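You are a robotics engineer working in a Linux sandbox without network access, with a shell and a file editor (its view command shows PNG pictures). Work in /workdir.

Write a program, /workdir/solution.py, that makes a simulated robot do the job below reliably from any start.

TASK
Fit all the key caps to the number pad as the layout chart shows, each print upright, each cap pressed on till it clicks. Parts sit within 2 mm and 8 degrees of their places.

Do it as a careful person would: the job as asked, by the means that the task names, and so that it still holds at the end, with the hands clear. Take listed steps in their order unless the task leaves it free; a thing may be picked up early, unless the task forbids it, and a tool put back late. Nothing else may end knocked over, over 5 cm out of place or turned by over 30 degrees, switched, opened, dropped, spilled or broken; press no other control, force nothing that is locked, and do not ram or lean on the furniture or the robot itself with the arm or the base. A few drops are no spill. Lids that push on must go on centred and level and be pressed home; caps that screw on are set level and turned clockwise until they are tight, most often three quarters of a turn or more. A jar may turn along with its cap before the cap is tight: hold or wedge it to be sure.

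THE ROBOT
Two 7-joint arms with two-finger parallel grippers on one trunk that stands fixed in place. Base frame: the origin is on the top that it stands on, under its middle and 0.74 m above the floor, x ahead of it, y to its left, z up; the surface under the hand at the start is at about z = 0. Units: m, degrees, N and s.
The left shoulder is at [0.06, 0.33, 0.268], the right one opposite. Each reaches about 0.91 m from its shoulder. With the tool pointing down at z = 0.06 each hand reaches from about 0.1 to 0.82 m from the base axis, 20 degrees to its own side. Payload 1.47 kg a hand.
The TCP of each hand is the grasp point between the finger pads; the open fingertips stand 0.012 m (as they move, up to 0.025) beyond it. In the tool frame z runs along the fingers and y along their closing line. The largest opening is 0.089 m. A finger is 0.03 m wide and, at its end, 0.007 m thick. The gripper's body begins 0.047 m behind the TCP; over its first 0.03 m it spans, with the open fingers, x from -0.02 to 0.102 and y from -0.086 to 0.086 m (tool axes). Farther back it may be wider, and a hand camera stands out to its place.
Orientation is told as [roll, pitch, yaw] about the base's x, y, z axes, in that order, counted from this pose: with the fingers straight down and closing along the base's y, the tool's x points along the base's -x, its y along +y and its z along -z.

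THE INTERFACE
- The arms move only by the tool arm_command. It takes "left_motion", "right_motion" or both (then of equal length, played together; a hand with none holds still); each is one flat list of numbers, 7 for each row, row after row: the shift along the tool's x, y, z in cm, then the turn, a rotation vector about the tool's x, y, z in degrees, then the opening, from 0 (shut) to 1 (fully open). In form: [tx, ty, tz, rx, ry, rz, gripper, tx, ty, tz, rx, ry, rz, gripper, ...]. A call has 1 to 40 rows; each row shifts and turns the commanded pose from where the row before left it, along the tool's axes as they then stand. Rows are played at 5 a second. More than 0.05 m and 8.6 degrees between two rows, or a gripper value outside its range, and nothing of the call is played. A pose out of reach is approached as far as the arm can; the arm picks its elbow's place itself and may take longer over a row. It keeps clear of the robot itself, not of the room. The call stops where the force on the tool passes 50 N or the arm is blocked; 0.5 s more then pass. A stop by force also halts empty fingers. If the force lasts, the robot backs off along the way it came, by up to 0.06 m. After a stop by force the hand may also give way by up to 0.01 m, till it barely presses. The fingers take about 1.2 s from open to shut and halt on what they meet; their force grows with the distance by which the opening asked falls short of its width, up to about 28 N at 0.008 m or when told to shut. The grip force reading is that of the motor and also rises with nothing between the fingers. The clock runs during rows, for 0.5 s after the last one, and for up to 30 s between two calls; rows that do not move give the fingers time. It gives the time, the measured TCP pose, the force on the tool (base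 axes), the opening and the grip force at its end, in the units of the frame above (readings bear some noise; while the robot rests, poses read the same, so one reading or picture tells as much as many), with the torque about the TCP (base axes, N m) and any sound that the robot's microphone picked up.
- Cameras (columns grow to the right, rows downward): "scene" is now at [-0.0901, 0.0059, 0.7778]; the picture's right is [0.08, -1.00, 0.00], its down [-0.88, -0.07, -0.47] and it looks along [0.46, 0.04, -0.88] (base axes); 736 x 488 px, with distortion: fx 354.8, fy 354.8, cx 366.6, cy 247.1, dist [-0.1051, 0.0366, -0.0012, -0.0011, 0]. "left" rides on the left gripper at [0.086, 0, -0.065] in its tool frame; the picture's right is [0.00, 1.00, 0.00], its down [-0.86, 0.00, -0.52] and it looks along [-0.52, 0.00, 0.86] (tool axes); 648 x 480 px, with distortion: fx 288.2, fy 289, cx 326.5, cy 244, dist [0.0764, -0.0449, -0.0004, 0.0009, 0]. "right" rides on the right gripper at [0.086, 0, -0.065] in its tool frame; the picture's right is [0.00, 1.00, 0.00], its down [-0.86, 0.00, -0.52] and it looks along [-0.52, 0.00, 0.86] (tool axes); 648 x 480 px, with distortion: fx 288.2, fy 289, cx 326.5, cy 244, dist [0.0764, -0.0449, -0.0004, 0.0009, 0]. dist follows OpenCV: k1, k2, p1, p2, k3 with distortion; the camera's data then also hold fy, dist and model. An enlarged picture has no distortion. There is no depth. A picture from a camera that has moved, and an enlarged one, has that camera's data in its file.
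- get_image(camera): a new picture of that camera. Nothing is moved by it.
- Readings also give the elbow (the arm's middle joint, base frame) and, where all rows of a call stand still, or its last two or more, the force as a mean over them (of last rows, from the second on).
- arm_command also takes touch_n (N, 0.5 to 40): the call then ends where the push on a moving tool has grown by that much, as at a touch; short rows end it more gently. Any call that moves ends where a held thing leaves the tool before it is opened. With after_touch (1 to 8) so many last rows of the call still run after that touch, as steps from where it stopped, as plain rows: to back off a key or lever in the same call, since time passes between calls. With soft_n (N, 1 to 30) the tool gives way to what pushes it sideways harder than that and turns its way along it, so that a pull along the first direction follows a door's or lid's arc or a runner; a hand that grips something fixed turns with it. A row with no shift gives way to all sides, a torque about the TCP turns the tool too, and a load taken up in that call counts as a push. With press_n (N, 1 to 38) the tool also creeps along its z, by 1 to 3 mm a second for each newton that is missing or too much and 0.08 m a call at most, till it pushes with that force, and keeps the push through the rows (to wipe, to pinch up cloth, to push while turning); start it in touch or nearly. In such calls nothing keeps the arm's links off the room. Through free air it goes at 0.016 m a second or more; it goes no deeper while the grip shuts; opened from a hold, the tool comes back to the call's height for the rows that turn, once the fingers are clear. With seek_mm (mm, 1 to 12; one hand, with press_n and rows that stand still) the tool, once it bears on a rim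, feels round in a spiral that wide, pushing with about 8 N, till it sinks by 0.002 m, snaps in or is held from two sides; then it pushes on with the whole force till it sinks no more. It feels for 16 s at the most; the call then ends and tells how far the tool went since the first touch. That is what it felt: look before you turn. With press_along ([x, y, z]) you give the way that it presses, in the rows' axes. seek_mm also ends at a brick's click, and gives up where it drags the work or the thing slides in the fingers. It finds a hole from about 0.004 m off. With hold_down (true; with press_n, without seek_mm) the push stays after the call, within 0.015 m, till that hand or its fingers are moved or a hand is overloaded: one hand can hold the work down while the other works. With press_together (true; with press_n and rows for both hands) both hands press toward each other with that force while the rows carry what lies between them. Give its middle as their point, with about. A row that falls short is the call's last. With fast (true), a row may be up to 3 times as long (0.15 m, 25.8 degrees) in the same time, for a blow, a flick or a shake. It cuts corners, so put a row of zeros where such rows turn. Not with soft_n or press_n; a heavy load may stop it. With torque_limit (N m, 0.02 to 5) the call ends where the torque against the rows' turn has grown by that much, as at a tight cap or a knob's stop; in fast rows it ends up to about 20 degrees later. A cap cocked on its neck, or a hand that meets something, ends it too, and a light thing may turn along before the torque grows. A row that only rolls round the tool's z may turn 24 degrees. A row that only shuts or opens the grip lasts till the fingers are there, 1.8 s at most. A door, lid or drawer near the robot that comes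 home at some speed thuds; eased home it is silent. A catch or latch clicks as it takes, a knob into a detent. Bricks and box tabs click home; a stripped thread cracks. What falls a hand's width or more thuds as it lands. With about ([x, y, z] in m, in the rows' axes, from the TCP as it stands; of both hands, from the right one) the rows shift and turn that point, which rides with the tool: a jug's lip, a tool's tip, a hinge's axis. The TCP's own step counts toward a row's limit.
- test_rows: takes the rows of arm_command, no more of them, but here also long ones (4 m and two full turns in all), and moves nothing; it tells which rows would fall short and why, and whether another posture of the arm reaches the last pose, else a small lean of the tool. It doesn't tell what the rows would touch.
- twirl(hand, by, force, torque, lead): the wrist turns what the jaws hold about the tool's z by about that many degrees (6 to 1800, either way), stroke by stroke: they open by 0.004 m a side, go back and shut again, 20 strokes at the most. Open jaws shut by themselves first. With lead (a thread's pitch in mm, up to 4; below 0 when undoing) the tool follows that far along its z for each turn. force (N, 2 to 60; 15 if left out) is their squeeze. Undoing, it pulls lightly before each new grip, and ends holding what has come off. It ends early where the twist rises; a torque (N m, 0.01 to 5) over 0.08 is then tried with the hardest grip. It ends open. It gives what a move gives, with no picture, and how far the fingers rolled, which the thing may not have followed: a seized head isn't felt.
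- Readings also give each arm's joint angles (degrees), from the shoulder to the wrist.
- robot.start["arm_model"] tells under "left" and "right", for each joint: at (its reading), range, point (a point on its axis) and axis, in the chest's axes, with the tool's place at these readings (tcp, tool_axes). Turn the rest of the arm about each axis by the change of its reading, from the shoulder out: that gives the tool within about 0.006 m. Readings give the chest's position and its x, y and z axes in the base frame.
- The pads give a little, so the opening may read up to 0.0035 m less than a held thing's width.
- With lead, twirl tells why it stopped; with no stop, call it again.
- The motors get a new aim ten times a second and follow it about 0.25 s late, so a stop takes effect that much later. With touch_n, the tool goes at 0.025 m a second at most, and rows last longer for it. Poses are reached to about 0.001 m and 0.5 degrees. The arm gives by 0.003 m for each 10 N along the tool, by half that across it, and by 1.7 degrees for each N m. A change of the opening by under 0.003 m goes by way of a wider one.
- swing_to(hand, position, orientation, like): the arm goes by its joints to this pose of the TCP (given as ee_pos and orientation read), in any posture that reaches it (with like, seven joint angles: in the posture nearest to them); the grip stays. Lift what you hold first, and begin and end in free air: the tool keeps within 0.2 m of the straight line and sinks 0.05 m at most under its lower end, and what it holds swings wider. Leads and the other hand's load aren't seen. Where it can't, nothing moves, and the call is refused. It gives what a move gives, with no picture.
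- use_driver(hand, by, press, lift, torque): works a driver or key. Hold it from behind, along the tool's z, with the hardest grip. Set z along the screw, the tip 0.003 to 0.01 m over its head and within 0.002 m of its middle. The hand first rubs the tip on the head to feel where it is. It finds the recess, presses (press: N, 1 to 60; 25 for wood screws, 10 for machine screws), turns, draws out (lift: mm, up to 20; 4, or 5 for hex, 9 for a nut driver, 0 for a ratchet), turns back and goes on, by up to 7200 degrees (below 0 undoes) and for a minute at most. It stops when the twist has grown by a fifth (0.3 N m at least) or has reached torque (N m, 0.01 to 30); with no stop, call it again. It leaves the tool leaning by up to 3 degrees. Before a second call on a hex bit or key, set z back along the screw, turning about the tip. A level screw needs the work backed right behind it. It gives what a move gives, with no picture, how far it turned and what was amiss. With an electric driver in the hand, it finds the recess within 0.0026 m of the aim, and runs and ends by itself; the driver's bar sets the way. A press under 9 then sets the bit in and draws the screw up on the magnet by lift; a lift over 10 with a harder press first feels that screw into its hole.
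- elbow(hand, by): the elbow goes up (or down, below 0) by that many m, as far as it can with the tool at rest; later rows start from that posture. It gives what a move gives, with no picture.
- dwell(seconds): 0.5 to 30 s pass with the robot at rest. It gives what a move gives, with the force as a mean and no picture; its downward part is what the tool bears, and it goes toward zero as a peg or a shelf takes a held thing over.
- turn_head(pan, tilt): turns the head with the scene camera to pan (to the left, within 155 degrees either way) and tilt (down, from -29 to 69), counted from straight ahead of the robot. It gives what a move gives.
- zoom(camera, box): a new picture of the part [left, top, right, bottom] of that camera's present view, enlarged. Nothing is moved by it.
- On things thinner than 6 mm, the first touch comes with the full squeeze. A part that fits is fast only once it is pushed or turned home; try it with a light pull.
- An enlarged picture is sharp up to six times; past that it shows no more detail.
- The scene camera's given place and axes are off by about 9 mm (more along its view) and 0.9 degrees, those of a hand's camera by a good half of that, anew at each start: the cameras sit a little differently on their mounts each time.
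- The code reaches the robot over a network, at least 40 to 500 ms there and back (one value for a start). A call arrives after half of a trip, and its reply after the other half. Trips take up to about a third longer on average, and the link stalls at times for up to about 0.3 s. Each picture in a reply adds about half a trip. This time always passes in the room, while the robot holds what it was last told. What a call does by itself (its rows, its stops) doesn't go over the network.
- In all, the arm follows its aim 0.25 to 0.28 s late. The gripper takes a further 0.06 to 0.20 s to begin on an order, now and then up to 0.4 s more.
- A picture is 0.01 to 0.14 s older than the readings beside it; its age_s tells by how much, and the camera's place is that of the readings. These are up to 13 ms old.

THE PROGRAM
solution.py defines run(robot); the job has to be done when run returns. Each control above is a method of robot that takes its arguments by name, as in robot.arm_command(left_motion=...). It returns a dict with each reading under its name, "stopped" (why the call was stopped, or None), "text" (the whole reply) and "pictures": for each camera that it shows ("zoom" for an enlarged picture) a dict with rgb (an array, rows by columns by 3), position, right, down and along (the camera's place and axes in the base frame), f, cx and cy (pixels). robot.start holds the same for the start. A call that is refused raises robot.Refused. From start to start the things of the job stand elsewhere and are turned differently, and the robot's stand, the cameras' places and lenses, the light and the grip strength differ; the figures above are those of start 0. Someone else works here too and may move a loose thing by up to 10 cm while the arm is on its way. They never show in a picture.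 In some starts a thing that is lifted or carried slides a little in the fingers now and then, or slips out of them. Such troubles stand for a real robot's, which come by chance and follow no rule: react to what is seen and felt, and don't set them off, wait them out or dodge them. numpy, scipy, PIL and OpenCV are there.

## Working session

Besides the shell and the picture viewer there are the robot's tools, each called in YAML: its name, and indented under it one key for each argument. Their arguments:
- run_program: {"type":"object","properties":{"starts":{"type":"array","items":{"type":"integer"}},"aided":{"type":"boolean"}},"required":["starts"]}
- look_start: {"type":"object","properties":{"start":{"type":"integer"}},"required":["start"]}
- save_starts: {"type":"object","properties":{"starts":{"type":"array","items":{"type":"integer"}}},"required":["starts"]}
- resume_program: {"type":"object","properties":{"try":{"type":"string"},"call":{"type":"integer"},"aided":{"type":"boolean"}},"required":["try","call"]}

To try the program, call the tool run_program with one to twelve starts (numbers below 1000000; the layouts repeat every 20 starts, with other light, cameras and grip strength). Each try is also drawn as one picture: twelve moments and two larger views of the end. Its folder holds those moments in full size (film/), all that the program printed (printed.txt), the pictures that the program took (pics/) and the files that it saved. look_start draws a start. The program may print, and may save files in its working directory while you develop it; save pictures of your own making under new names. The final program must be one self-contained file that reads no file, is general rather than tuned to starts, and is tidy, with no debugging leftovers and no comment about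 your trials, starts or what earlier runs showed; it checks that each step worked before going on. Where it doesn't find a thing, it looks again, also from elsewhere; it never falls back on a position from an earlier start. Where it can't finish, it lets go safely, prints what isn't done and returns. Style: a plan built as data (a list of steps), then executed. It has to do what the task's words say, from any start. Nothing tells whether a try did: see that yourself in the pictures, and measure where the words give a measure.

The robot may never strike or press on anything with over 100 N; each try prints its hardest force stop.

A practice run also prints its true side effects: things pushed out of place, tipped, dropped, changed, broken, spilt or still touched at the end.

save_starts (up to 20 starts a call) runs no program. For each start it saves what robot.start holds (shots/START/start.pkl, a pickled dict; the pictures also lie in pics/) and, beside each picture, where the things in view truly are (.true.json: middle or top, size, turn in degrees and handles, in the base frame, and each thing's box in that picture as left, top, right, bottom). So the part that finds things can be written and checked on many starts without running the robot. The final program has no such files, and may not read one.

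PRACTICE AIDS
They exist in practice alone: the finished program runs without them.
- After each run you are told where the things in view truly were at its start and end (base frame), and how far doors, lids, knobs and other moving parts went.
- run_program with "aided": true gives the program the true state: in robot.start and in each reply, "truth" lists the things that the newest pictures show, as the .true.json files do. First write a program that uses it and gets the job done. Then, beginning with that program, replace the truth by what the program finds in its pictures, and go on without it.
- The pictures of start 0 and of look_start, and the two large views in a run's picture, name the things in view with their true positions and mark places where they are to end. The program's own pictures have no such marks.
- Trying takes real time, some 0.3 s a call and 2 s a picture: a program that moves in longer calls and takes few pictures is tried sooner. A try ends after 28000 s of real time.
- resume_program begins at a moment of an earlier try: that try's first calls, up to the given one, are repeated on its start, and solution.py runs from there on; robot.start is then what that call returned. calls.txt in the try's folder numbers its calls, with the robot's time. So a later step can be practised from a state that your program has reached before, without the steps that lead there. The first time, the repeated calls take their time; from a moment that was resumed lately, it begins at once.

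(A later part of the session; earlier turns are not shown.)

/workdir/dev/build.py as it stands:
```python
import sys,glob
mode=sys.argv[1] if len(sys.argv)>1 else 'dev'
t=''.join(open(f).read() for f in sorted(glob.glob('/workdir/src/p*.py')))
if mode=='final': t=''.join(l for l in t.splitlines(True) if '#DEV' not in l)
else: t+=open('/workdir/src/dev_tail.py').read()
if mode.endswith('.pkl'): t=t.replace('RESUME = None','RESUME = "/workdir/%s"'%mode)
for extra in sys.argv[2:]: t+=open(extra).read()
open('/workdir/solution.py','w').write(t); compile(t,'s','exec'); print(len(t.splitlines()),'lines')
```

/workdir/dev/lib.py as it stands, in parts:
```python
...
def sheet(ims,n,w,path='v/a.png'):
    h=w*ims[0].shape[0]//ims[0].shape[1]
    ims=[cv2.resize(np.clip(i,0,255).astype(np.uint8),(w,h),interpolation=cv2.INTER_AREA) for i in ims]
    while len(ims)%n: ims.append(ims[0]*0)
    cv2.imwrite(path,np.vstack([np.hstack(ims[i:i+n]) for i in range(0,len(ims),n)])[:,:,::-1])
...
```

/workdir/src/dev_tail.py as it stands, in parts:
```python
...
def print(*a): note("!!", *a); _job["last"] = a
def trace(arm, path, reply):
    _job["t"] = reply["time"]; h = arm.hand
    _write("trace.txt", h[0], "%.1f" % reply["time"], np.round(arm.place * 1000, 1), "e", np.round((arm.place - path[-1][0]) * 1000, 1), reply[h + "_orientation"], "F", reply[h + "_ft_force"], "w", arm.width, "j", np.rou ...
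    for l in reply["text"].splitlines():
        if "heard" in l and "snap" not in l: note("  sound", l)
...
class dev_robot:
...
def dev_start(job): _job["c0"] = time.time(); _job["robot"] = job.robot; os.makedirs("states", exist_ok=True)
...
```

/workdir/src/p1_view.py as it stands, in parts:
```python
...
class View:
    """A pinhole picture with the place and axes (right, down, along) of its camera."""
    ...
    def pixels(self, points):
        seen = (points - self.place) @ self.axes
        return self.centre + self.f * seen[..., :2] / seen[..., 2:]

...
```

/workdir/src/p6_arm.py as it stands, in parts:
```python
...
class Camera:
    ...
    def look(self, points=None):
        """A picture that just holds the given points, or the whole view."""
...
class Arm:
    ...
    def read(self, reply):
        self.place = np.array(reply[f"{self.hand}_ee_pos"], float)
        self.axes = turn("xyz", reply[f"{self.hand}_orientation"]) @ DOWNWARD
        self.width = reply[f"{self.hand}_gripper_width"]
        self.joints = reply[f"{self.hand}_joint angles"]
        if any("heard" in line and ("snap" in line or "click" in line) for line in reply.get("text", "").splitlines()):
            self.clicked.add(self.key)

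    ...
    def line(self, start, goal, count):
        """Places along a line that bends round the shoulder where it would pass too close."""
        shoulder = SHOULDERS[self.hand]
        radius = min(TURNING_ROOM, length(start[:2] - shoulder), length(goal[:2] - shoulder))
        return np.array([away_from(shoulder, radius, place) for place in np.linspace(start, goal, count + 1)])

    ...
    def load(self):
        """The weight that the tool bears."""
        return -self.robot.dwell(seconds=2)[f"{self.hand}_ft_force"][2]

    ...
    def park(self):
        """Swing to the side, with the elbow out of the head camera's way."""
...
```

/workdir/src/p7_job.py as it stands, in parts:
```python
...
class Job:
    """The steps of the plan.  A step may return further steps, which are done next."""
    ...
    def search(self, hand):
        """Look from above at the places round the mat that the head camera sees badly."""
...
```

View /workdir/runs/026_start431/film.png

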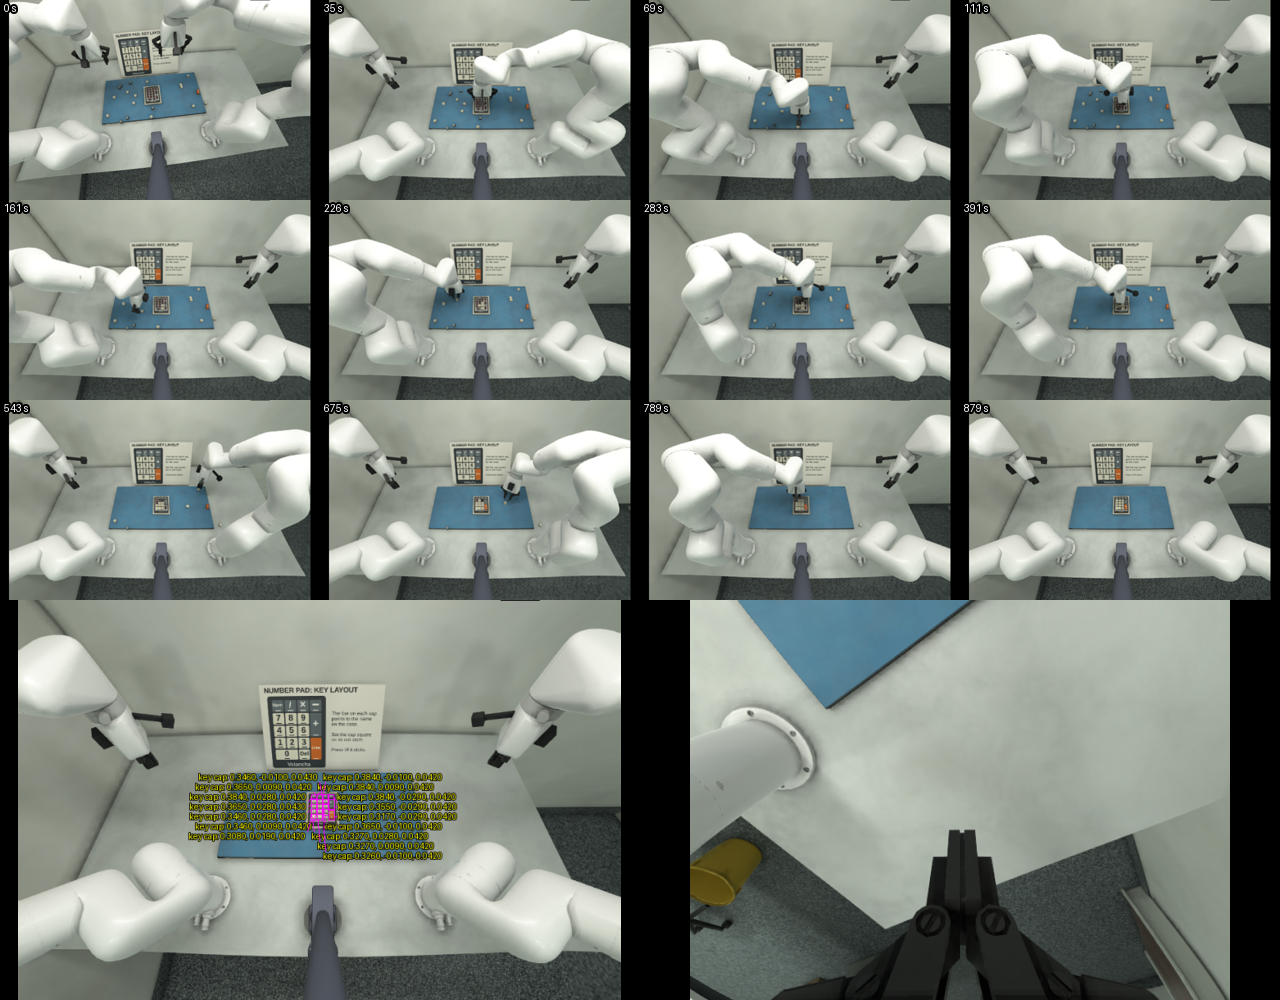

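```bash
cd /workdir && grep -n -A2 "as much as" runs/026_start422/trace.txt | grep -v "^--" | cut -c1-125 | grep -v "^[0-9]*-[lr] " | head -70; grep -v "^[lr] \|^states\|^  \|^inspect\|^survey\|^pad watch" runs/026_start422/trace.txt | cut -c1-160 | head -20
```

```text
42:l 88.1 [325.5  59.2  70. ] e [-0.5 -0.2  1. ] [-0.1, -0.1, 0.2] F [0.5, 0.8, 1.3] w 0.015 j [  90    0  -44  147    0   33
43-  seat miss [ 0.49 -0.24 -0.02] w 0.015 clicked False
50:l 98.2 [326.   57.6  72.5] e [ 0.1 -1.8 11.1] [0.0, -0.1, 0.1] F [0.4, -0.3, 1.2] w 0.0001 j [  89   -1  -43  147   -1   3
52-  pressed 0.1 pitch 0 clicked True
72:l 123.7 [353.4  21.4  70.2] e [0.2 0.  0.8] [-0.1, 0.1, 0.0] F [0.2, -0.2, 0.3] w 0.0153 j [  85    9  -38  137   10   36 
73-  seat miss [-0.25  0.04  0.21] w 0.0153 clicked False
81:l 133.7 [355.   21.4  72.3] e [ 0.5  0.  10.9] [0.1, -0.1, -0.2] F [0.2, 0.4, 2.3] w 0.0002 j [  84    9  -37  137    9   
83-  pressed -0.1 pitch 0 clicked True
97:l 155.5 [396.2 183.9  44.6] e [0.3 0.2 5.4] [0.0, 15.0, 156.5] F [-0.6, -0.8, 1.2] w 0.0171 j [ 132    4 -103  162   27   
98-  put down [400.98 181.43  14.  ] yaw -204 pitch 15 [ 0.34  0.24 -0.62]
121:l 184.3 [317.1  21.2  69.8] e [ 0.4 -0.1  0.6] [-0.2, 0.1, 0.0] F [-0.2, -0.4, -0.1] w 0.015 j [ 158  -11 -109  142  -18 
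122-  seat miss [-0.35 -0.13  0.36] w 0.015 clicked False
129:l 193.2 [315.7  19.6  72.3] e [-0.7 -1.7 10.9] [-0.2, -0.1, -0.2] F [-0.2, -0.3, 1.9] w 0.0 j [ 156  -11 -107  142  -19  
131-  pressed -0.1 pitch 0 clicked True
146:l 218.6 [281.2 179.7  46.1] e [-0.6  0.4  5.8] [-0.2, -9.9, 145.7] F [-0.1, 0.7, 0.7] w 0.0156 j [ 62 -11 -29 161  -9  39
147-  put down [278.73 181.43  14.  ] yaw -214 pitch -10 [-0.63  0.38 -0.25]
166:l 243.5 [382.4  78.7  69.9] e [-0.4  0.2  0.9] [-0.1, 0.0, 0.2] F [-0.3, -0.3, -0.2] w 0.0154 j [  96    9  -58  141   13
167-  seat miss [0.44 0.17 0.12] w 0.0154 clicked False
175:l 253.8 [383.5  78.5  72.2] e [ 0.5 -0.  10.8] [-0.2, 0.1, 0.2] F [-0.7, 0.4, 2.5] w 0.0001 j [  92    8  -54  141   11  
177-  pressed -0.2 pitch 0 clicked True
195:l 279.3 [383.8  21.1  72.4] e [ 0.8 -0.5  2.7] [0.0, 0.2, -89.9] F [0.3, -0.7, 0.3] w 0.0149 j [ 62  11 -19 133   6  37 1
196-  seat miss [-0.51  0.75 -1.74] w 0.0149 clicked False
204:l 290.3 [382.2  22.   72.4] e [-0.8  0.6 11. ] [0.0, -0.3, -89.9] F [-0.8, 0.3, 2.1] w 0.0 j [ 62  10 -18 133   6  37 130
206-  pressed 0.0 pitch 0 clicked True
224:l 314.7 [382.9  59.9  72.4] e [-0.1  0.9  2.6] [0.0, 0.1, 90.4] F [0.1, -0.4, 0.3] w 0.0148 j [ 81   8 -41 138   9  36 -5
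225-  seat miss [-0.87  0.12 -1.62] w 0.0148 clicked False
232:l 324.6 [384.6  59.2  72.3] e [ 1.6 -0.3 10.9] [0.1, -0.1, 90.4] F [-0.1, 1.3, 1.0] w 0.0 j [ 79   8 -39 138   9  36 -56]
234-  pressed -0.1 pitch 0 clicked True
256:l 351.5 [345.2  40.5  73.4] e [0.2 0.1 3.4] [-0.2, 0.0, -179.9] F [-0.4, 0.5, 0.7] w 0.0152 j [ 71   4 -25 141   3  35  4
257-  seat miss [ 0.2 -0.1 -2.4] w 0.0152 clicked False
264:l 361.1 [344.8  39.4  72.3] e [-0.1 -1.  10.9] [0.0, 0.2, -179.9] F [-1.0, 0.4, 1.2] w 0.0003 j [ 70   4 -24 142   3  34 
266-  pressed -0.1 pitch 0 clicked True
284:l 384.4 [365.   59.1  73.3] e [1.  0.1 3.9] [0.3, 0.1, 90.1] F [0.5, -0.7, 0.5] w 0.015 j [ 65   4 -23 141   4  35 -51] s
285-  seat miss [-0.11 -1.03 -2.94] w 0.015 clicked False
293:l 394.8 [366.3  58.8  73.7] e [ 2.3 -0.7 12.3] [-0.1, 0.1, 90.0] F [0.7, 0.5, 1.3] w 0.0001 j [ 64   4 -22 141   3  35 -5
295-  pressed 1.3 pitch 0 clicked True
361:r 495.8 [306.6  39.8  73.4] e [ 0.2 -0.6  4.1] [0.1, 0.1, 0.0] F [-0.4, 0.1, 0.9] w 0.0155 j [  97   13  -41  133   14   
362-  seat miss [-0.23 -0.58 -3.06] w 0.0155 clicked False
369:r 506.0 [307.6  41.3  72.3] e [ 0.8  0.9 10.9] [-0.3, 0.1, 0.0] F [-0.7, -0.9, 1.8] w 0.0001 j [  95   13  -39  133   13 
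371-  pressed -0.1 pitch 0 clicked True
391:r 532.4 [383.5  40.9  74.6] e [0.5 0.5 4.8] [0.3, 0.1, 179.9] F [-0.4, 0.1, 0.1] w 0.0153 j [112  41 -69 119  48  55  16]
392-  seat miss [ 0.52 -0.47 -3.83] w 0.0153 clicked False
401:r 543.9 [384.2  40.1  72.5] e [ 1.2 -0.3 11.1] [-0.1, -0.2, 180.0] F [-0.2, -0.6, 1.1] w 0.0 j [111  40 -68 120  48  54  
403-  pressed 0.1 pitch 0 clicked True
440:r 603.9 [307.   69.2  73.4] e [0.2 0.8 3.4] [-0.2, -0.3, 90.0] F [0.7, 0.1, 1.3] w 0.015 j [ 59  14  -1 128   0  38 148] 
441-  seat miss [-0.82 -0.18 -2.44] w 0.015 clicked False
448:r 613.5 [307.2  69.8  72.4] e [ 0.4  0.8 11. ] [0.0, 0.0, 90.0] F [-0.7, -1.5, 2.6] w 0.0002 j [ 58  14   0 128   0  38 1
450-  pressed 0.0 pitch 0 clicked True
468:r 634.0 [364.1  40.   73.2] e [0.1 0.5 4. ] [-0.3, 0.0, 90.1] F [-0.2, -0.3, 0.4] w 0.0154 j [ 52  15  -1 126   0  39 141
469-  seat miss [-0.48 -0.11 -2.96] w 0.0154 clicked False
476:r 644.4 [364.5  41.8  73.8] e [ 0.5  1.4 12.4] [-0.1, -0.3, 90.2] F [-1.7, 0.3, 0.4] w 0.0 j [ 51  15   0 126   0  39 140
478-  pressed 1.4 pitch 0 clicked True
497:r 667.8 [345.1  59.4  74.5] e [0.2 0.2 4.7] [-0.1, 0.2, 89.9] F [-0.3, 0.3, 1.2] w 0.015 j [ 50  16   4 125  -2  40 145] 
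498-  seat miss [-0.23 -0.18 -3.65] w 0.015 clicked False
505:r 678.1 [345.4  60.2  72.3] e [ 0.5  0.7 10.9] [0.0, 0.1, 89.9] F [0.1, -0.3, 1.0] w 0.0 j [ 50  16   4 125  -2  39 145] 
507-  pressed -0.1 pitch 0 clicked True
524:r 698.3 [345.1  77.8  74.6] e [0.2 0.1 5. ] [0.1, 0.1, 90.1] F [-0.6, 0.7, 0.5] w 0.015 j [ 50  18   6 121  -3  41 147] s
525-  seat miss [-0.13 -0.19 -4.02] w 0.015 clicked False
533:r 709.9 [346.   79.8  72.5] e [ 1.1  1.3 11.1] [0.0, 0.0, 90.0] F [0.2, -1.6, 0.7] w 0.0 j [ 50  18   6 121  -3  41 147] 
535-  pressed 0.1 pitch 0 clicked True
552:r 731.9 [364.1  77.9  73.5] e [ 0.1 -0.2  4.4] [0.0, 0.0, 90.2] F [-0.6, -0.2, 0.2] w 0.0151 j [ 49  20   4 119  -2  41 1
553-  seat miss [ 0.17 -0.14 -3.37] w 0.0151 clicked False
560:r 743.1 [365.9  78.7  73.6] e [ 1.9  0.2 12.2] [-0.1, 0.2, 90.2] F [0.2, -1.1, 1.7] w 0.0001 j [ 49  20   4 118  -2  42 1
562-  pressed 1.2 pitch 0 clicked True
576:r 765.7 [ 359.8 -172.9   45.4] e [-0.8 -0.7  5.9] [-0.1, 14.9, 86.7] F [0.5, 0.4, -0.1] w 0.016 j [ 35   2  -2 148 -19  4
577-  put down [ 360.23 -178.82   14.  ] yaw 87 pitch 15 [-0.81 -0.75 -0.1 ]
596:r 790.5 [326.1  40.   73.5] e [ 0.2 -0.3  4.1] [-0.2, 0.0, 89.7] F [0.2, -0.3, 0.7] w 0.0152 j [ 54  11   0 131   0  37 1
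597-  seat miss [ 0.26 -0.21 -3.14] w 0.0152 clicked False
604:r 800.3 [325.2  41.5  72.6] e [-0.7  1.1 11.2] [-0.3, 0.0, 90.2] F [0.4, -1.4, 0.4] w 0.0001 j [ 54  12   1 131  -1  37 1
606-  pressed 0.2 pitch 0 clicked True
locate Pad(middle=array([0.35, 0.07]), yaw=0) Pad(middle=array([0.34, 0.04]), yaw=np.int64(-1))
calib left [344.86  49.77] 0.01 0.09
calib right [345.    50.08] 0.06 0.07
table Pad(middle=array([0.34, 0.05]), yaw=np.float64(0.03646004826315086)) Block(middle=array([0.34, 0.05]), half=array([0.16, 0.33]), yaw=0.0, top=0.014) [-0.8
!! Step carry: the cap slipped out of the fingers.
!! Step let_go: the cap slipped out of the fingers.
!! Step put_down: the cap slipped out of the fingers.
!! Step inspect: no cap lies at x = 0.367, y = 0.115 now.
!! Step pick: the fingers shut to 0 mm, not on the cap's 18 mm.
last survey; doubts []
!! All caps are fitted and pressed home.
end, real 1832 s, cpu 89
```

```bash
cd /workdir && cat > dev/presses.py <<'EOF'
import sys,glob,re
for r in sorted(glob.glob('/workdir/runs/%s_*'%sys.argv[1])):
    L=open(r+'/trace.txt').read().splitlines(); out=[]
    for i,l in enumerate(L):
        if l.startswith('  pressed'):
            p=float(l.split()[1]); m=re.search(r'stopped in row (\d+)',L[i-2])
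            j=max(k for k in range(i) if L[k].startswith('  seat miss')) if any(x.startswith('  seat miss') for x in L[:i]) else 0
            sn=[k for k in range(max(j-2,i-14),i) if 'heard: snap' in L[k] or ('heard' in L[k] and 'snap' in L[k])]
            where='P' if i-2 in sn else 'R' if j+1 in sn else ('o%d'%(sn[0]-i) if sn else '-')
            out.append('%s%s%s'%(m.group(1) if m else 'x',where,'!%.1f'%p if p>0.6 else ''))
    print(r.split('start')[-1],' '.join(out))
EOF
python dev/presses.py 026; python dev/presses.py 024
```

```text
418 11P 11P 11P 12P 12P 13P 12P 13P 12P 15P 13P 12P 15P 10P 11P 14P 12P
422 12P 12P 9P 11P 14P 12P 12P 11P!1.3 15P 12P 14P 12o-1!1.4 15P 15P 15o-1!1.2 13P 12P!1.3
424 9P 10P 10P 14P 13P 12P 11P 13P 14P 13P 14P 14P 12P 14P 12P 13P 9P
425 11P 12P 15P 12P 13P xP 12P 12P 15P 13P 12P 13P 14- 13P 12P 14P 11P 16P
426 11P 10R!1.1 10P 12P 13P 14P 12P 11P!1.3 13P 15P 13P 14-!1.1 13P 12P 13P 13-!1.1 14P 13P 13P
427 15P 14P 13P 15P 15P 14P 13P 14P 14P 14P 11P 11P 12P 11P 11P 13P 11P
429 13P 13P 15P 13P!1.2 13P 13P 14-!1.2 14P 14P 15P 11P 12P 12P 13P 12P 14P 13P 12P
430 14P 15P 15P 12P 13P 15P 14P 15P 13P 15P 12P 12P 15P 13P 14P 14P 12P
431 13P 14P 13P 11P!1.2 12P 12P xP 15P 13P 12-!1.2 15P 12P 14P 14P 13P 12P 12P 12P!1.2
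432 12P 13P 14P 9P 15P 13P 16P 10P 13P 14P 11P 11P 12P 11P 12P 11P 11P
433 13P 13P 14P 14P 13P 13P 14P 13P 11P!1.1 12P 13P 13P 11P 12P 11P 13P 13P
434 15P 12P 13P 10P 9P 13P 15P 11P 15P 13P 12P 15P 15P 12P 12P 10P 13P
412 13P 14P 14P 11P!1.3 13P 12P 13P!1.3 13P 13P 12P 13P 10P 11P 11P 13P 14P 11-!1.2 13P
413 13P 15P!1.3 15P 12P 13P 14P 14P 13P 11P!1.2 13P 10-!1.0 12P 13P 13P 13P 12P 12P 14P
414 14P 12P 13P 15P 9P 12P 14P 13P 15P 11P 13P!1.2 xP 13P 15P 13P 12P 11-!1.2 14P
415 10P 13P 14P 13P 14P 12P 12P 13P 15P 14P 12P 12P 13P 14P 15P 13P 14P
416 12P 11P 12P 13P 13P 16P 13P 15P 13P 10P 11P 13P 15P 14P 14P 15P 12P
417 13P 15P 11P 12P 15P 12P 12P 11P 12P 10P 8P 12P 12P 16P 15P 12P 13P!1.3
418 10P 13P 10P 9P 13P 11P 12P 11R!1.3 11R!1.3 15-!1.1 12-!1.5 11-!1.4 12-!1.3
419 14P 16P 13P 15P 14P 11P 13P 12P 12P 15P 14P 12P 12P 14P 11P 12P 12P
420 15P 15P 14P 15P 13P 14P 12P 12P 13P 13P 15P 12P 12P 14P 12P 11P 15P
421 9P 12P 14P 14P 13P 13P 11P 13P 13P 12P 14P 13P 12P xP 9P 11P 14P!1.1
423 14P 15P 12P 15P 14P 15P 14P 10P 13P 14P 15P 12P 14P 15P 14P 13P 13P
428 11P 14P 14P 15P 14P!1.0 12P 12P 12P 14P 12P 12P 13P 14P 15P 11-!1.5 15P 13P 15P
```

```bash
cd /workdir && cat dev/lib.py | head -40; ls shots | head -30 | tr '\n' ' '; echo; for r in runs/02[346]_*; do grep -h -A40 "inspect left\|inspect right" $r/log.txt | awk -v r=$r '/inspect (left|right)/{gsub(/[\[\]]/," "); s=($4=="left")?1:-1; if (s*$6<-150) print r, $2,$4,$5,$6, $NF}' ; done | sort -u | cut -c6-
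```

```text
import sys,glob,pickle,time,os
for f in sorted(glob.glob('/workdir/src/p*.py')): exec(compile(open(f).read(),f,'exec'))
np.set_printoptions(suppress=True,linewidth=170,precision=2)
R0=np.diag([-1.,1.,-1.])
RC=np.array([[0,1,0],[-np.cos(np.radians(CAMERA_LEAN)),0,-np.sin(np.radians(CAMERA_LEAN))],[-np.sin(np.radians(CAMERA_LEAN)),0,np.cos(np.radians(CAMERA_LEAN))]]).T
def mk(v):
    p=v['pic']; c=np.array([p['cx'],p['cy']])
    if v['cam']=='scene': return View(p['rgb'],p['f'],c,np.array(p['position']),np.array([p['right'],p['down'],p['along']]).T)
    h=v['cam']; P=np.array(v['r'][h+'_ee_pos']); R=Rotation.from_euler('xyz',v['r'][h+'_orientation'],degrees=True).as_matrix()@R0
    return View(p['rgb'],p['f'],c,P+R@CAMERA_PLACE,R@RC)
def sheet(ims,n,w,path='v/a.png'):
    h=w*ims[0].shape[0]//ims[0].shape[1]
    ims=[cv2.resize(np.clip(i,0,255).astype(np.uint8),(w,h),interpolation=cv2.INTER_AREA) for i in ims]
    while len(ims)%n: ims.append(ims[0]*0)
    cv2.imwrite(path,np.vstack([np.hstack(ims[i:i+n]) for i in range(0,len(ims),n)])[:,:,::-1])
def draw(view,cap,img=None,col=(0,255,0)):
    im=np.ascontiguousarray(np.clip(view.rgb if img is None else img,0,255).astype(np.uint8))
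    f=cap.facing(view); P=view.pixels(cap.world(cap.shape.corners))
    for a,b,f1,f2 in EDGES:
        if max(f[f1],f[f2])>0: cv2.line(im,tuple(np.rint(P[a]*16).astype(int)),tuple(np.rint(P[b]*16).astype(int)),col,1,cv2.LINE_AA,4)
    return im
def text(im,s,y=22,sc=0.7): cv2.putText(im,s,(4,y),0,sc,(255,255,0),2); return im
def capviews():
    C=pickle.load(open('dev/cal.pkl','rb')); out=[]
    for d in sorted(C):
        V=pickle.load(open(d+'/views.pkl','rb'))
        for v in V:
            if v['tag']=='cap' and not (d[-3:]=='100' and v['cam']=='left'):
                t=min(v['truth'] or [v['t']],key=lambda t:np.hypot(*(np.array(t['centre'][:2])-v['t']['centre'][:2])))
                if np.hypot(*(np.array(t['centre'][:2])-v['t']['centre'][:2]))>0.003: continue
                out.append((d[-3:],v['i'],mk(v).moved(C[d][v['cam']]),v['t'],v))
    return out
def chart0():
    import json
    rgb=cv2.imread('runs/003_start0/pics/005_zoom.png')[:,:,::-1].copy(); j=json.load(open('runs/003_start0/pics/005_zoom.json')); j['rgb']=rgb
    return Chart(mk(dict(pic=j,cam='scene')),chart_homography(rgb))
def kept(run):
    K=pickle.load(open(run+'/kept.pkl','rb')); Z=sorted(glob.glob(run+'/pics/*_zoom.png'),key=lambda f:int(os.path.basename(f).split('_')[0]))
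    import json
    F=[json.load(open(z[:-3]+'json')) for z in Z]
0 1 10 11 12 13 14 15 16 17 18 19 2 3 4 5 6 7 8 9 
023_start401 #265 left 248.8 -321.22 0
023_start403 #389 right 216.85 220.44 0
023_start403 #453 right 411.82 155.61 1
023_start403 #476 right 180.92 207.39 0
023_start403 #574 right 236.57 272.6 0
023_start404 #355 right 224.47 308.09 0
023_start404 #466 left 425.23 -160.7 1
023_start404 #518 right 148.2 236.04 0
023_start405 #444 right 216.32 272.92 0
023_start406 #232 left 187.19 -246.41 0
023_start406 #357 right 205.53 188.28 0
023_start407 #212 left 201.95 -241.96 0
023_start407 #310 left 261.59 -367.96 0
023_start408 #206 left 233. -229.29 0
023_start408 #423 right 205.22 234.24 0
023_start409 #180 left 250.85 -295.67 0
023_start409 #233 left 226.18 -339.84 0
023_start409 #254 left 147.19 -223.29 0
023_start409 #460 right 201.43 177.73 0
023_start410 #109 left 218.06 -208.91 0
023_start410 #129 left 181.09 -198.07 0
023_start410 #153 left 232.2 -242.83 0
023_start410 #218 left 196.22 -306.92 0
023_start410 #308 right 190.51 209.79 0
023_start410 #467 right 200.49 244.81 0
023_start411 #357 left 231.31 -252.95 0
023_start411 #386 left 248.26 -343.99 0
023_start411 #491 right 181.01 206.87 0
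023_start411 #606 right 228.91 291.84 0
023_start411 #658 left 321.7 -311.91 1
024_start412 #185 left 221.46 -297.2 0
024_start412 #208 left 227.23 -302.57 1
024_start412 #234 left 206.68 -347.02 0
024_start412 #457 right 175.15 255.92 0
024_start412 #482 right 131.2 238.69 0
024_start412 #531 right 111.53 157.79 0
024_start413 #229 left 160.82 -218.08 0
024_start413 #499 right 252.32 295.42 0
024_start414 #119 left 211.39 -243.21 0
024_start414 #142 left 260.36 -303.23 0
024_start414 #186 left 266.87 -308.65 1
024_start414 #237 left 156.07 -190.89 0
024_start414 #569 right 212.38 363.63 0
024_start416 #237 left 256.28 -272.04 0
024_start416 #278 left 201.35 -269.93 0
024_start417 #482 right 197.85 211.92 0
024_start417 #533 right 180.87 178.06 0
024_start418 #229 left 208.35 -235.96 0
024_start419 #153 left 172.14 -189.74 0
024_start419 #374 right 202.42 210.81 0
024_start419 #434 right 248.28 275.82 0
024_start420 #226 left 215.38 -201.74 0
024_start420 #271 left 264.02 -317.96 0
024_start421 #272 left 248.16 -320.93 0
024_start423 #455 right 218.06 220.85 0
024_start423 #478 right 182.13 207.94 0
024_start423 #528 right 238.11 272.7 0
024_start428 #184 left 233.77 -229.34 0
024_start428 #373 right 204.66 233.86 0
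026_start418 #214 left 208.75 -236.36 0
026_start418 #372 left 337.87 -205.92 1
026_start418 #440 right 214.76 307.52 0
026_start424 #396 right 224.13 308. 0
026_start424 #447 right 147.89 235.75 0
026_start425 #485 right 217.24 273.07 0
026_start426 #235 left 187.64 -246.83 0
026_start426 #353 right 205.11 187.96 0
026_start427 #196 left 202.16 -241.85 0
026_start427 #263 left 261.96 -367.49 0
026_start429 #205 left 247.89 -294.54 0
026_start429 #249 left 222.62 -338.45 0
026_start429 #270 left 144.97 -221. 0
026_start429 #453 right 204.18 179.65 0
026_start430 #131 left 217.71 -208.82 0
026_start430 #153 left 231.69 -242.94 0
026_start430 #196 left 195.54 -306.92 0
026_start430 #241 left 180.68 -197.91 0
026_start430 #334 right 191.36 210.18 0
026_start430 #490 right 201.49 245.06 0
026_start431 #294 left 229.98 -252.64 0
026_start431 #320 left 246.4 -343.81 0
026_start431 #355 left 201.91 -374.98 0
026_start431 #460 right 230.45 292.68 0
026_start431 #542 right 181.82 207.67 0
026_start432 #168 left 220.28 -297.27 0
026_start432 #230 left 213.85 -343.03 0
026_start432 #525 right 176.11 256. 0
026_start432 #558 right 132.07 239.01 0
026_start432 #615 right 112.56 158.24 0
026_start433 #208 left 161.43 -219.03 0
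026_start433 #456 right 250.74 295.19 0
026_start434 #110 left 210.79 -243.1 0
026_start434 #131 left 259.62 -303.19 0
026_start434 #183 left 266.13 -308.92 1
026_start434 #228 left 155.56 -190.63 0
026_start434 #526 right 213.25 364.25 0
```

```bash
cd /workdir && python - <<'EOF'
import glob,cv2,numpy as np
ims=[]
for n in range(401,421):
    r=sorted(glob.glob('runs/02[34]_start%d'%n))[-1]
    f=sorted(glob.glob(r+'/film/*'))
    im=cv2.imread([x for x in f if x.endswith(('png','jpg'))][-1])
    im=cv2.resize(im,(368,244)); cv2.putText(im,str(n),(5,20),0,0.6,(0,255,255),2); ims.append(im)
cv2.imwrite('v/a.png',np.vstack([np.hstack(ims[i:i+4]) for i in range(0,20,4)]))
print(f)
EOF
```

```text
['runs/024_start420/film/00_0s.png', 'runs/024_start420/film/01_22s.png', 'runs/024_start420/film/02_64s.png', 'runs/024_start420/film/03_87s.png', 'runs/024_start420/film/04_110s.png', 'runs/024_start420/film/05_159s.png', 'runs/024_start420/film/06_201s.png', 'runs/024_start420/film/07_279s.png', 'runs/024_start420/film/08_346s.png', 'runs/024_start420/film/09_430s.png', 'runs/024_start420/film/10_594s.png', 'runs/024_start420/film/11_655s.png']
```

View /workdir/v/a.png

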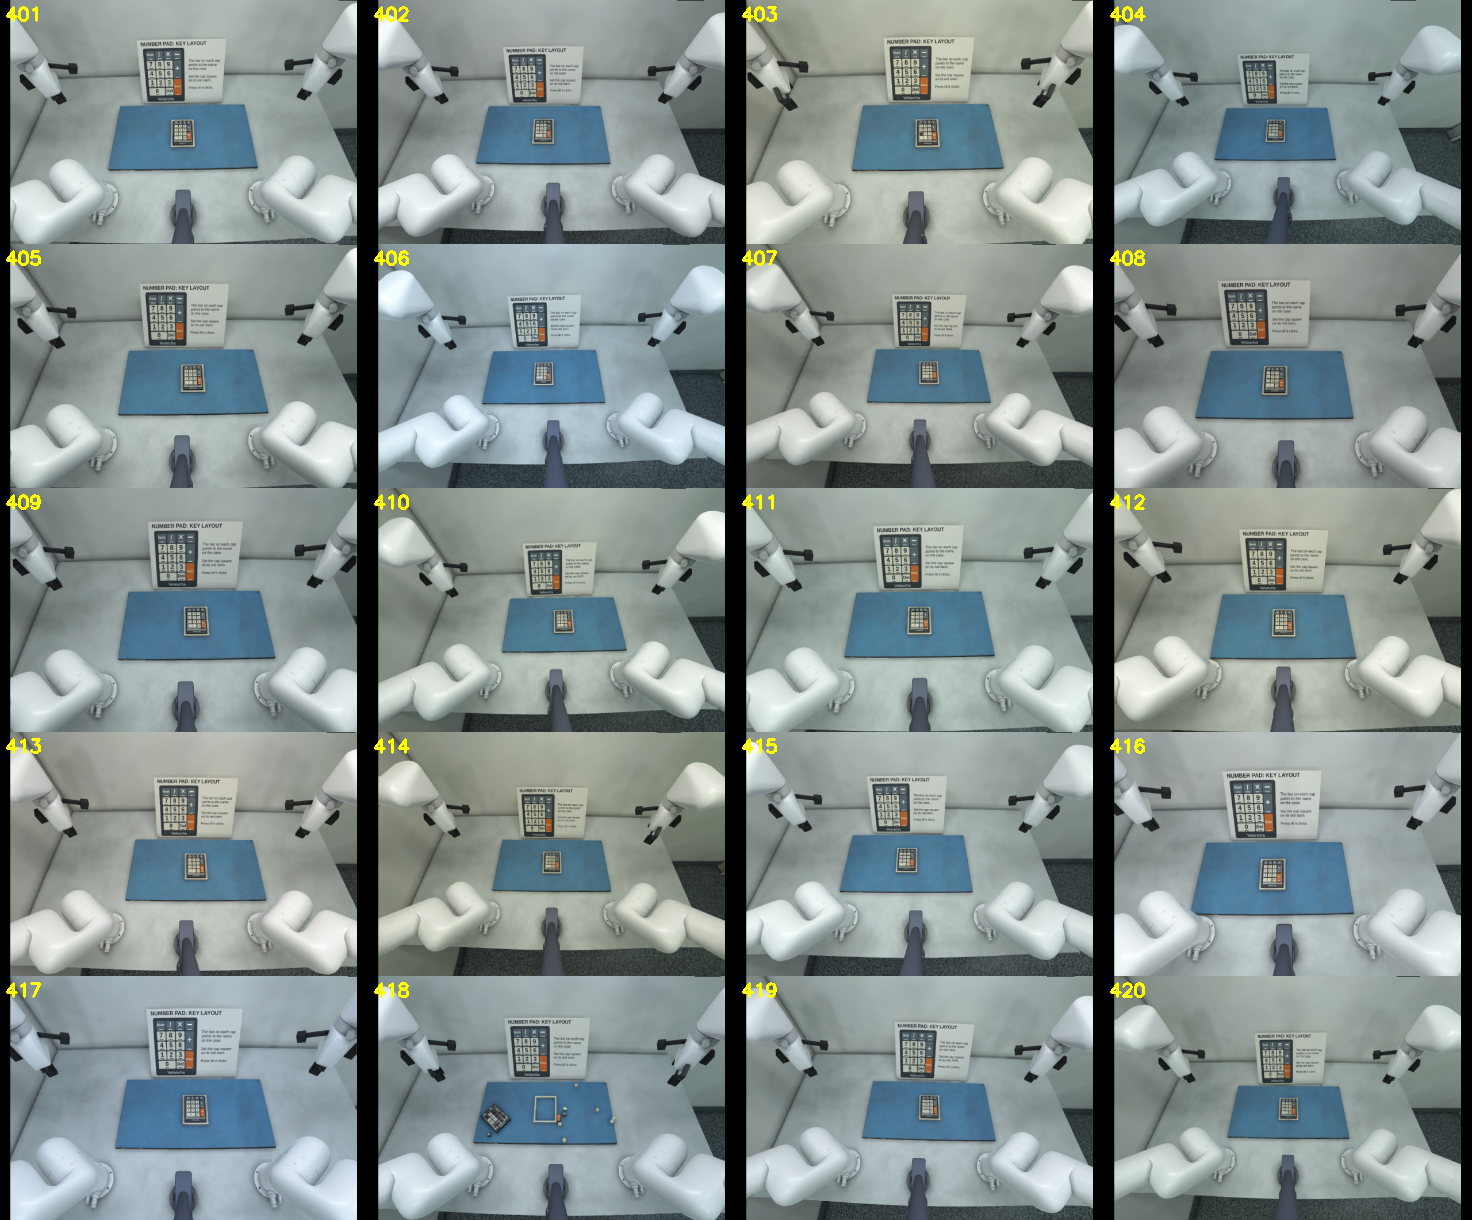

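```bash
cd /workdir && cat > dev/far.py <<'EOF'
def run(robot):
    robot = dev_robot(robot); job = Job(robot); dev_start(job)
    for h in job.arms: job.park(h)
    robot.turn_head(pan=0, tilt=58)
    for x, y, z, yaw in ((0.20, 0.62, 0.32, 170), (0.12, 0.64, 0.36, 180)):
        for h, arm in job.arms.items():
            r = robot.swing_to(hand=h, position=[x, y * arm.side, z], orientation=[0, 0, yaw * arm.side], like=[0, -54, -39, 130, -30, 91, -48])
            builtins.print(h, r[h + "_ee_pos"], r[h + "_elbow"], r[h + "_joint angles"], r[h + "_ft_force"], r["time"], r["stopped"])
        robot.turn_head(pan=0, tilt=58); v = job.head.look()
        robot.turn_head(pan=60, tilt=58); v = job.head.look()
        pickle.dump((v.f, v.centre, v.place, v.axes), open("v.pkl", "wb"))
        for h, arm in job.arms.items():
            r = robot.swing_to(hand=h, position=[0.33, 0.44 * arm.side, 0.3], orientation=[0, 0, 120 * arm.side], like=[38, -54, -39, 136, -30, 91, -48])
            builtins.print(h, r[h + "_ee_pos"], r[h + "_elbow"], r[h + "_joint angles"], r["time"], r["stopped"])
EOF
python dev/build.py dev dev/far.py
```

```text
1953 lines
```

run_program:
  starts: [431]

```text
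start 431: the program ran to its end; ended at 32 s after 19 calls; force stops 0; side effects: none; picture: runs/027_start431/film.png
truly, at the start (base frame, m): key cap middle [0.181, 0.207, 0.02], turned 33.0 degrees; key cap middle [0.248, 0.006, 0.02], turned 86.0 degrees; key cap middle [0.2, 0.168, 0.02], turned -82.0 degrees; key cap middle [0.461, 0.145, 0.02], turned 126.0 degrees; key cap middle [0.248, -0.344, 0.006], turned 166.0 degrees; key cap middle [0.229, 0.292, 0.02], turned -150.0 degrees; key cap middle [0.231, -0.253, 0.02], turned 115.0 degrees; key cap middle [0.439, 0.219, 0.02], turned -116.0 degrees; key cap middle [0.474, -0.272, 0.02], turned -26.0 degrees; key cap middle [0.356, 0.256, 0.02], turned 10.0 degrees; key cap middle [0.298, 0.125, 0.02], turned 163.0 degrees; key cap middle [0.387, 0.166, 0.02], turned 178.0 degrees; key cap middle [0.191, 0.02, 0.02], turned -49.0 degrees; key cap middle [0.353, 0.113, 0.02], turned 84.0 degrees; key cap middle [0.332, -0.311, 0.02], turned -100.0 degrees; key cap middle [0.392, -0.205, 0.02], turned 6.0 degrees
truly, at the end (base frame, m): key cap middle [0.181, 0.207, 0.02], turned 33.0 degrees; key cap middle [0.248, 0.006, 0.02], turned 86.0 degrees; key cap middle [0.2, 0.168, 0.02], turned -82.0 degrees; key cap middle [0.461, 0.145, 0.02], turned 126.0 degrees; key cap middle [0.248, -0.344, 0.006], turned 166.0 degrees; key cap middle [0.229, 0.292, 0.02], turned -150.0 degrees; key cap middle [0.231, -0.253, 0.02], turned 115.0 degrees; key cap middle [0.439, 0.219, 0.02], turned -116.0 degrees; key cap middle [0.474, -0.272, 0.02], turned -26.0 degrees; key cap middle [0.356, 0.256, 0.02], turned 10.0 degrees; key cap middle [0.298, 0.125, 0.02], turned 163.0 degrees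; key cap middle [0.387, 0.166, 0.02], turned 178.0 degrees; key cap middle [0.191, 0.02, 0.02], turned -49.0 degrees; key cap middle [0.353, 0.113, 0.02], turned 84.0 degrees; key cap middle [0.332, -0.311, 0.02], turned -100.0 degrees; key cap middle [0.392, -0.205, 0.02], turned 6.0 degrees
left [0.2009, 0.6192, 0.3198] [-0.1292, 0.3603, 0.497] [-1.3, -47.0, -41.9, 128.0, -29.1, 90.7, -43.0] [-0.7, -0.5, -0.1] 9.2 None
right [0.2001, -0.6199, 0.3194] [-0.1275, -0.3608, 0.4952] [-1.5, -47.2, -41.7, 128.3, -29.4, 90.5, -43.1] [-0.6, -0.3, -0.2] 11.5 None
left [0.3304, 0.4402, 0.2997] [-0.0872, 0.4826, 0.4742] [37.5, -53.4, -38.9, 135.6, -30.3, 90.6, -48.6] 17.5 None
right [0.3313, -0.4392, 0.3] [-0.0878, -0.484, 0.4743] [37.9, -53.2, -39.0, 135.4, -30.2, 90.7, -48.3] 19.2 None
left [0.1201, 0.6398, 0.3603] [-0.1461, 0.3359, 0.4823] [-8.3, -51.0, -41.2, 121.4, -31.4, 99.8, -43.2] [0.0, -0.2, -0.3] 21.7 None
right [0.1203, -0.6395, 0.3604] [-0.146, -0.3359, 0.4864] [-8.5, -50.7, -41.2, 121.3, -31.1, 99.7, -43.4] [-0.3, 1.2, 1.0] 23.5 None
left [0.3314, 0.4394, 0.2998] [-0.0845, 0.4834, 0.4758] [38.0, -53.1, -39.0, 135.3, -30.5, 90.8, -48.1] 29.3 None
right [0.3303, -0.4403, 0.3] [-0.0849, -0.4843, 0.4777] [37.6, -53.3, -39.0, 135.3, -30.2, 90.8, -48.5] 31.8 None
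```

```bash
cd /workdir && python - <<'EOF'
exec(open('dev/lib.py').read())
Z=sorted(glob.glob('runs/027_start431/pics/*_zoom.png')); ims=[cv2.imread(z)[:,:,::-1].copy() for z in Z]
f,c,p,a=pickle.load(open('runs/027_start431/v.pkl','rb')); v=View(ims[-1],f,c,p,a)
for im in (ims[1],ims[3]):
  for y in (0.6,0.7,0.8,0.9,1.0):
    P=v.pixels(np.array([[0,y,0],[0.5,y,0.]])); cv2.line(im,tuple(P[0].astype(int)),tuple(P[1].astype(int)),(255,0,0),1); cv2.putText(im,str(y),tuple(P[1].astype(int)),0,0.5,(255,0,0),1)
sheet(ims,2,700)
EOF
```

```text
(no output)
```

View /workdir/v/a.png

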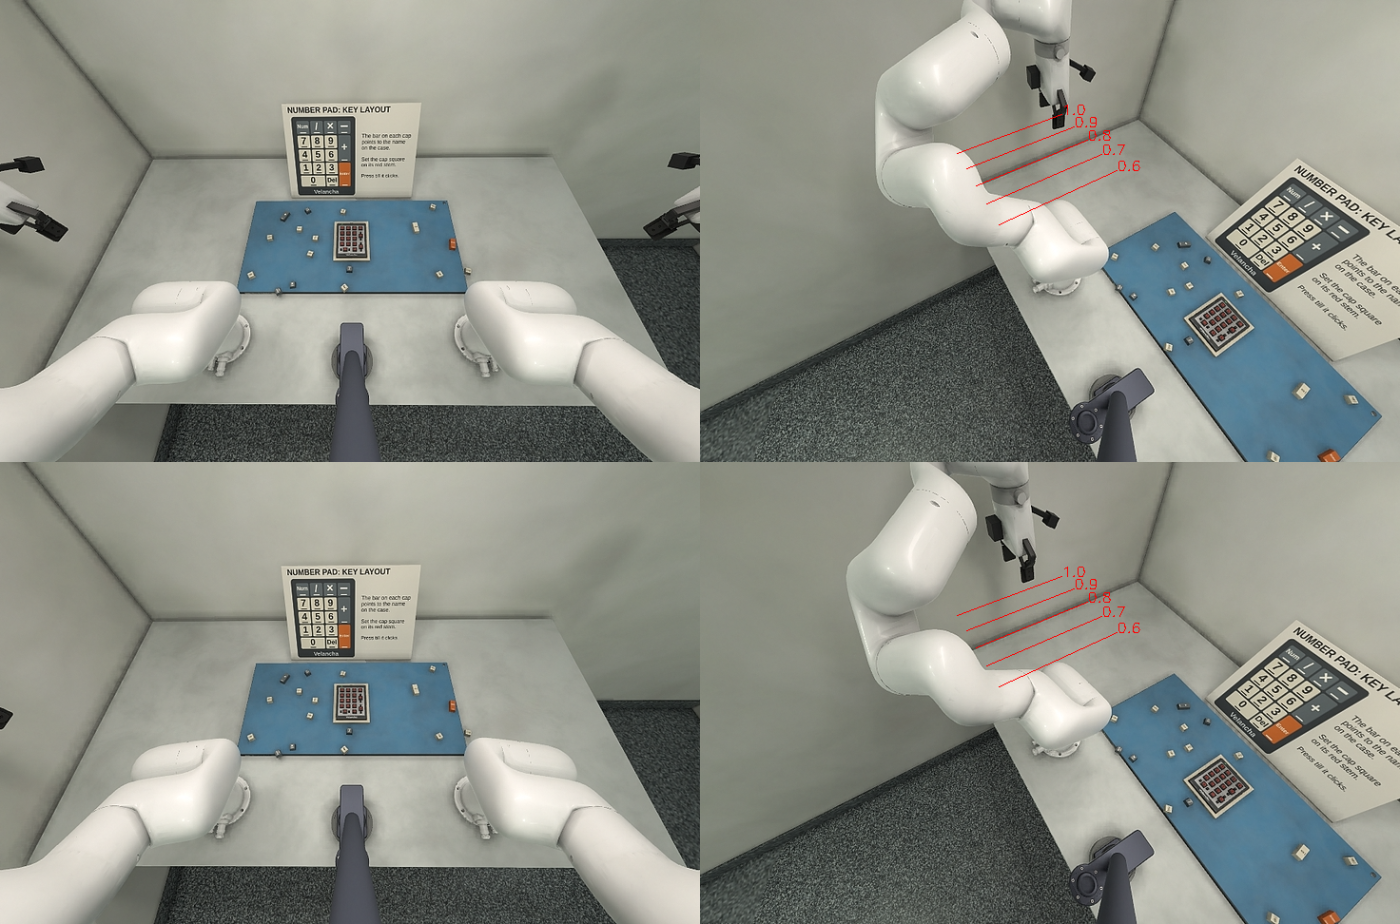

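```bash
cd /workdir && python - <<'EOF'
import pickle,numpy as np
from scipy.spatial.transform import Rotation as R
np.set_printoptions(suppress=True,precision=3,linewidth=150)
s=pickle.load(open('shots/0/start.pkl','rb')); m=s['arm_model']['left']
print(m.keys() if isinstance(m,dict) else type(m))
J=m['joints']; print([j['range'] for j in J])
def fk(q):
    T=np.eye(4); pts=[]
    for j,a in zip(J,q):
        p=np.array(j['point']); ax=np.array(j['axis']); pts.append((T@np.r_[p,1])[:3]+[0,0,0.268])
        r=R.from_rotvec(ax*np.radians(a-j['at'])).as_matrix(); M=np.eye(4); M[:3,:3]=r; M[:3,3]=p-r@p; T=T@M
    ax=T[:3,:3]@np.array(m['tool_axes']).T
    return (T@np.r_[m['tcp'],1])[:3]+[0,0,0.268],ax,np.array(pts)
for q in ([38,-54,-39,136,-30,91,-48],[38,-54,-39,100,-30,91,-48],[38,-54,-50,100,-30,91,-10],[42,-54,-55,100,-30,91,-10],[38,-54,-45,100,-30,100,-48]):
    p,ax,pts=fk(q); print(q,'tcp',p,'rpy',R.from_matrix(ax@np.diag([-1,1,-1.])).as_euler('xyz',degrees=True).round(),'cam',p+ax@[0.1,0,-0.065],'elbow',pts[3],'wrist',pts[5],pts[6])
EOF
```

```text
dict_keys(['at', 'range', 'point', 'axis', 'slides', 'tcp', 'tool_axes'])Traceback (most recent call last):
  File "<stdin>", line 6, in <module>
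KeyError: 'joints'
```

```bash
cd /workdir && python - <<'EOF'
import pickle,numpy as np
from scipy.spatial.transform import Rotation as R
np.set_printoptions(suppress=True,precision=3,linewidth=150)
s=pickle.load(open('shots/0/start.pkl','rb')); m=s['arm_model']['left']
print(m['range'], m['tool_axes'])
def fk(q):
    T=np.eye(4); pts=[]
    for p,ax,at,a in zip(m['point'],m['axis'],m['at'],q):
        p=np.array(p); ax=np.array(ax); pts.append((T@np.r_[p,1])[:3]+[0,0,0.268])
        r=R.from_rotvec(ax*np.radians(a-at)).as_matrix(); M=np.eye(4); M[:3,:3]=r; M[:3,3]=p-r@p; T=T@M
    ax=T[:3,:3]@np.array(m['tool_axes']).T
    return (T@np.r_[m['tcp'],1])[:3]+[0,0,0.268],ax,np.array(pts)
for q in ([38,-54,-39,136,-30,91,-48],[38,-54,-39,100,-30,91,-48],[38,-54,-50,100,-30,91,-10],[42,-54,-55,100,-30,91,-10],[38,-54,-45,100,-30,100,-48]):
    p,ax,pts=fk(q); print(q,'tcp',p,'rpy',R.from_matrix(ax@np.diag([-1,1,-1.])).as_euler('xyz',degrees=True).round(),'cam',p+ax@[0.1,0,-0.065],'elbow',pts[3],'wrist',pts[5],pts[6])
EOF
```

```text
[[-175.0, 175.0], [-116.0, 118.0], [-175.0, 175.0], [-3.0, 181.0], [-175.0, 175.0], [-95.0, 178.0], [-175.0, 175.0]] [[-1.0, -0.0009, -0.0025], [-0.0009, 1.0, 0.0008], [0.0025, 0.0008, -1.0]]
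[38, -54, -39, 136, -30, 91, -48] tcp [0.328 0.436 0.298] rpy [  1.   0. 120.] cam [0.378 0.35  0.363] elbow [-0.088  0.487  0.473] wrist [0.255 0.454 0.545] [0.328 0.438 0.448]
[38, -54, -39, 100, -30, 91, -48] tcp [0.355 0.571 0.53 ] rpy [-20.  24. 134.] cam [0.385 0.508 0.627] elbow [-0.088  0.487  0.473] wrist [0.164 0.571 0.704] [0.278 0.577 0.659]
[38, -54, -50, 100, -30, 91, -10] tcp [0.346 0.632 0.469] rpy [   8.   25. -173.] cam [0.408 0.649 0.569] elbow [-0.086  0.495  0.468] wrist [0.173 0.634 0.66 ] [0.281 0.646 0.603]
[42, -54, -55, 100, -30, 91, -10] tcp [0.36  0.637 0.439] rpy [  11.   22. -173.] cam [0.427 0.658 0.536] elbow [-0.074  0.509  0.465] wrist [0.196 0.652 0.637] [0.302 0.659 0.575]
[38, -54, -45, 100, -30, 100, -48] tcp [0.321 0.596 0.472] rpy [ -7.  19. 141.] cam [0.374 0.543 0.565] elbow [-0.087  0.492  0.47 ] wrist [0.17  0.606 0.681] [0.273 0.611 0.613]
```

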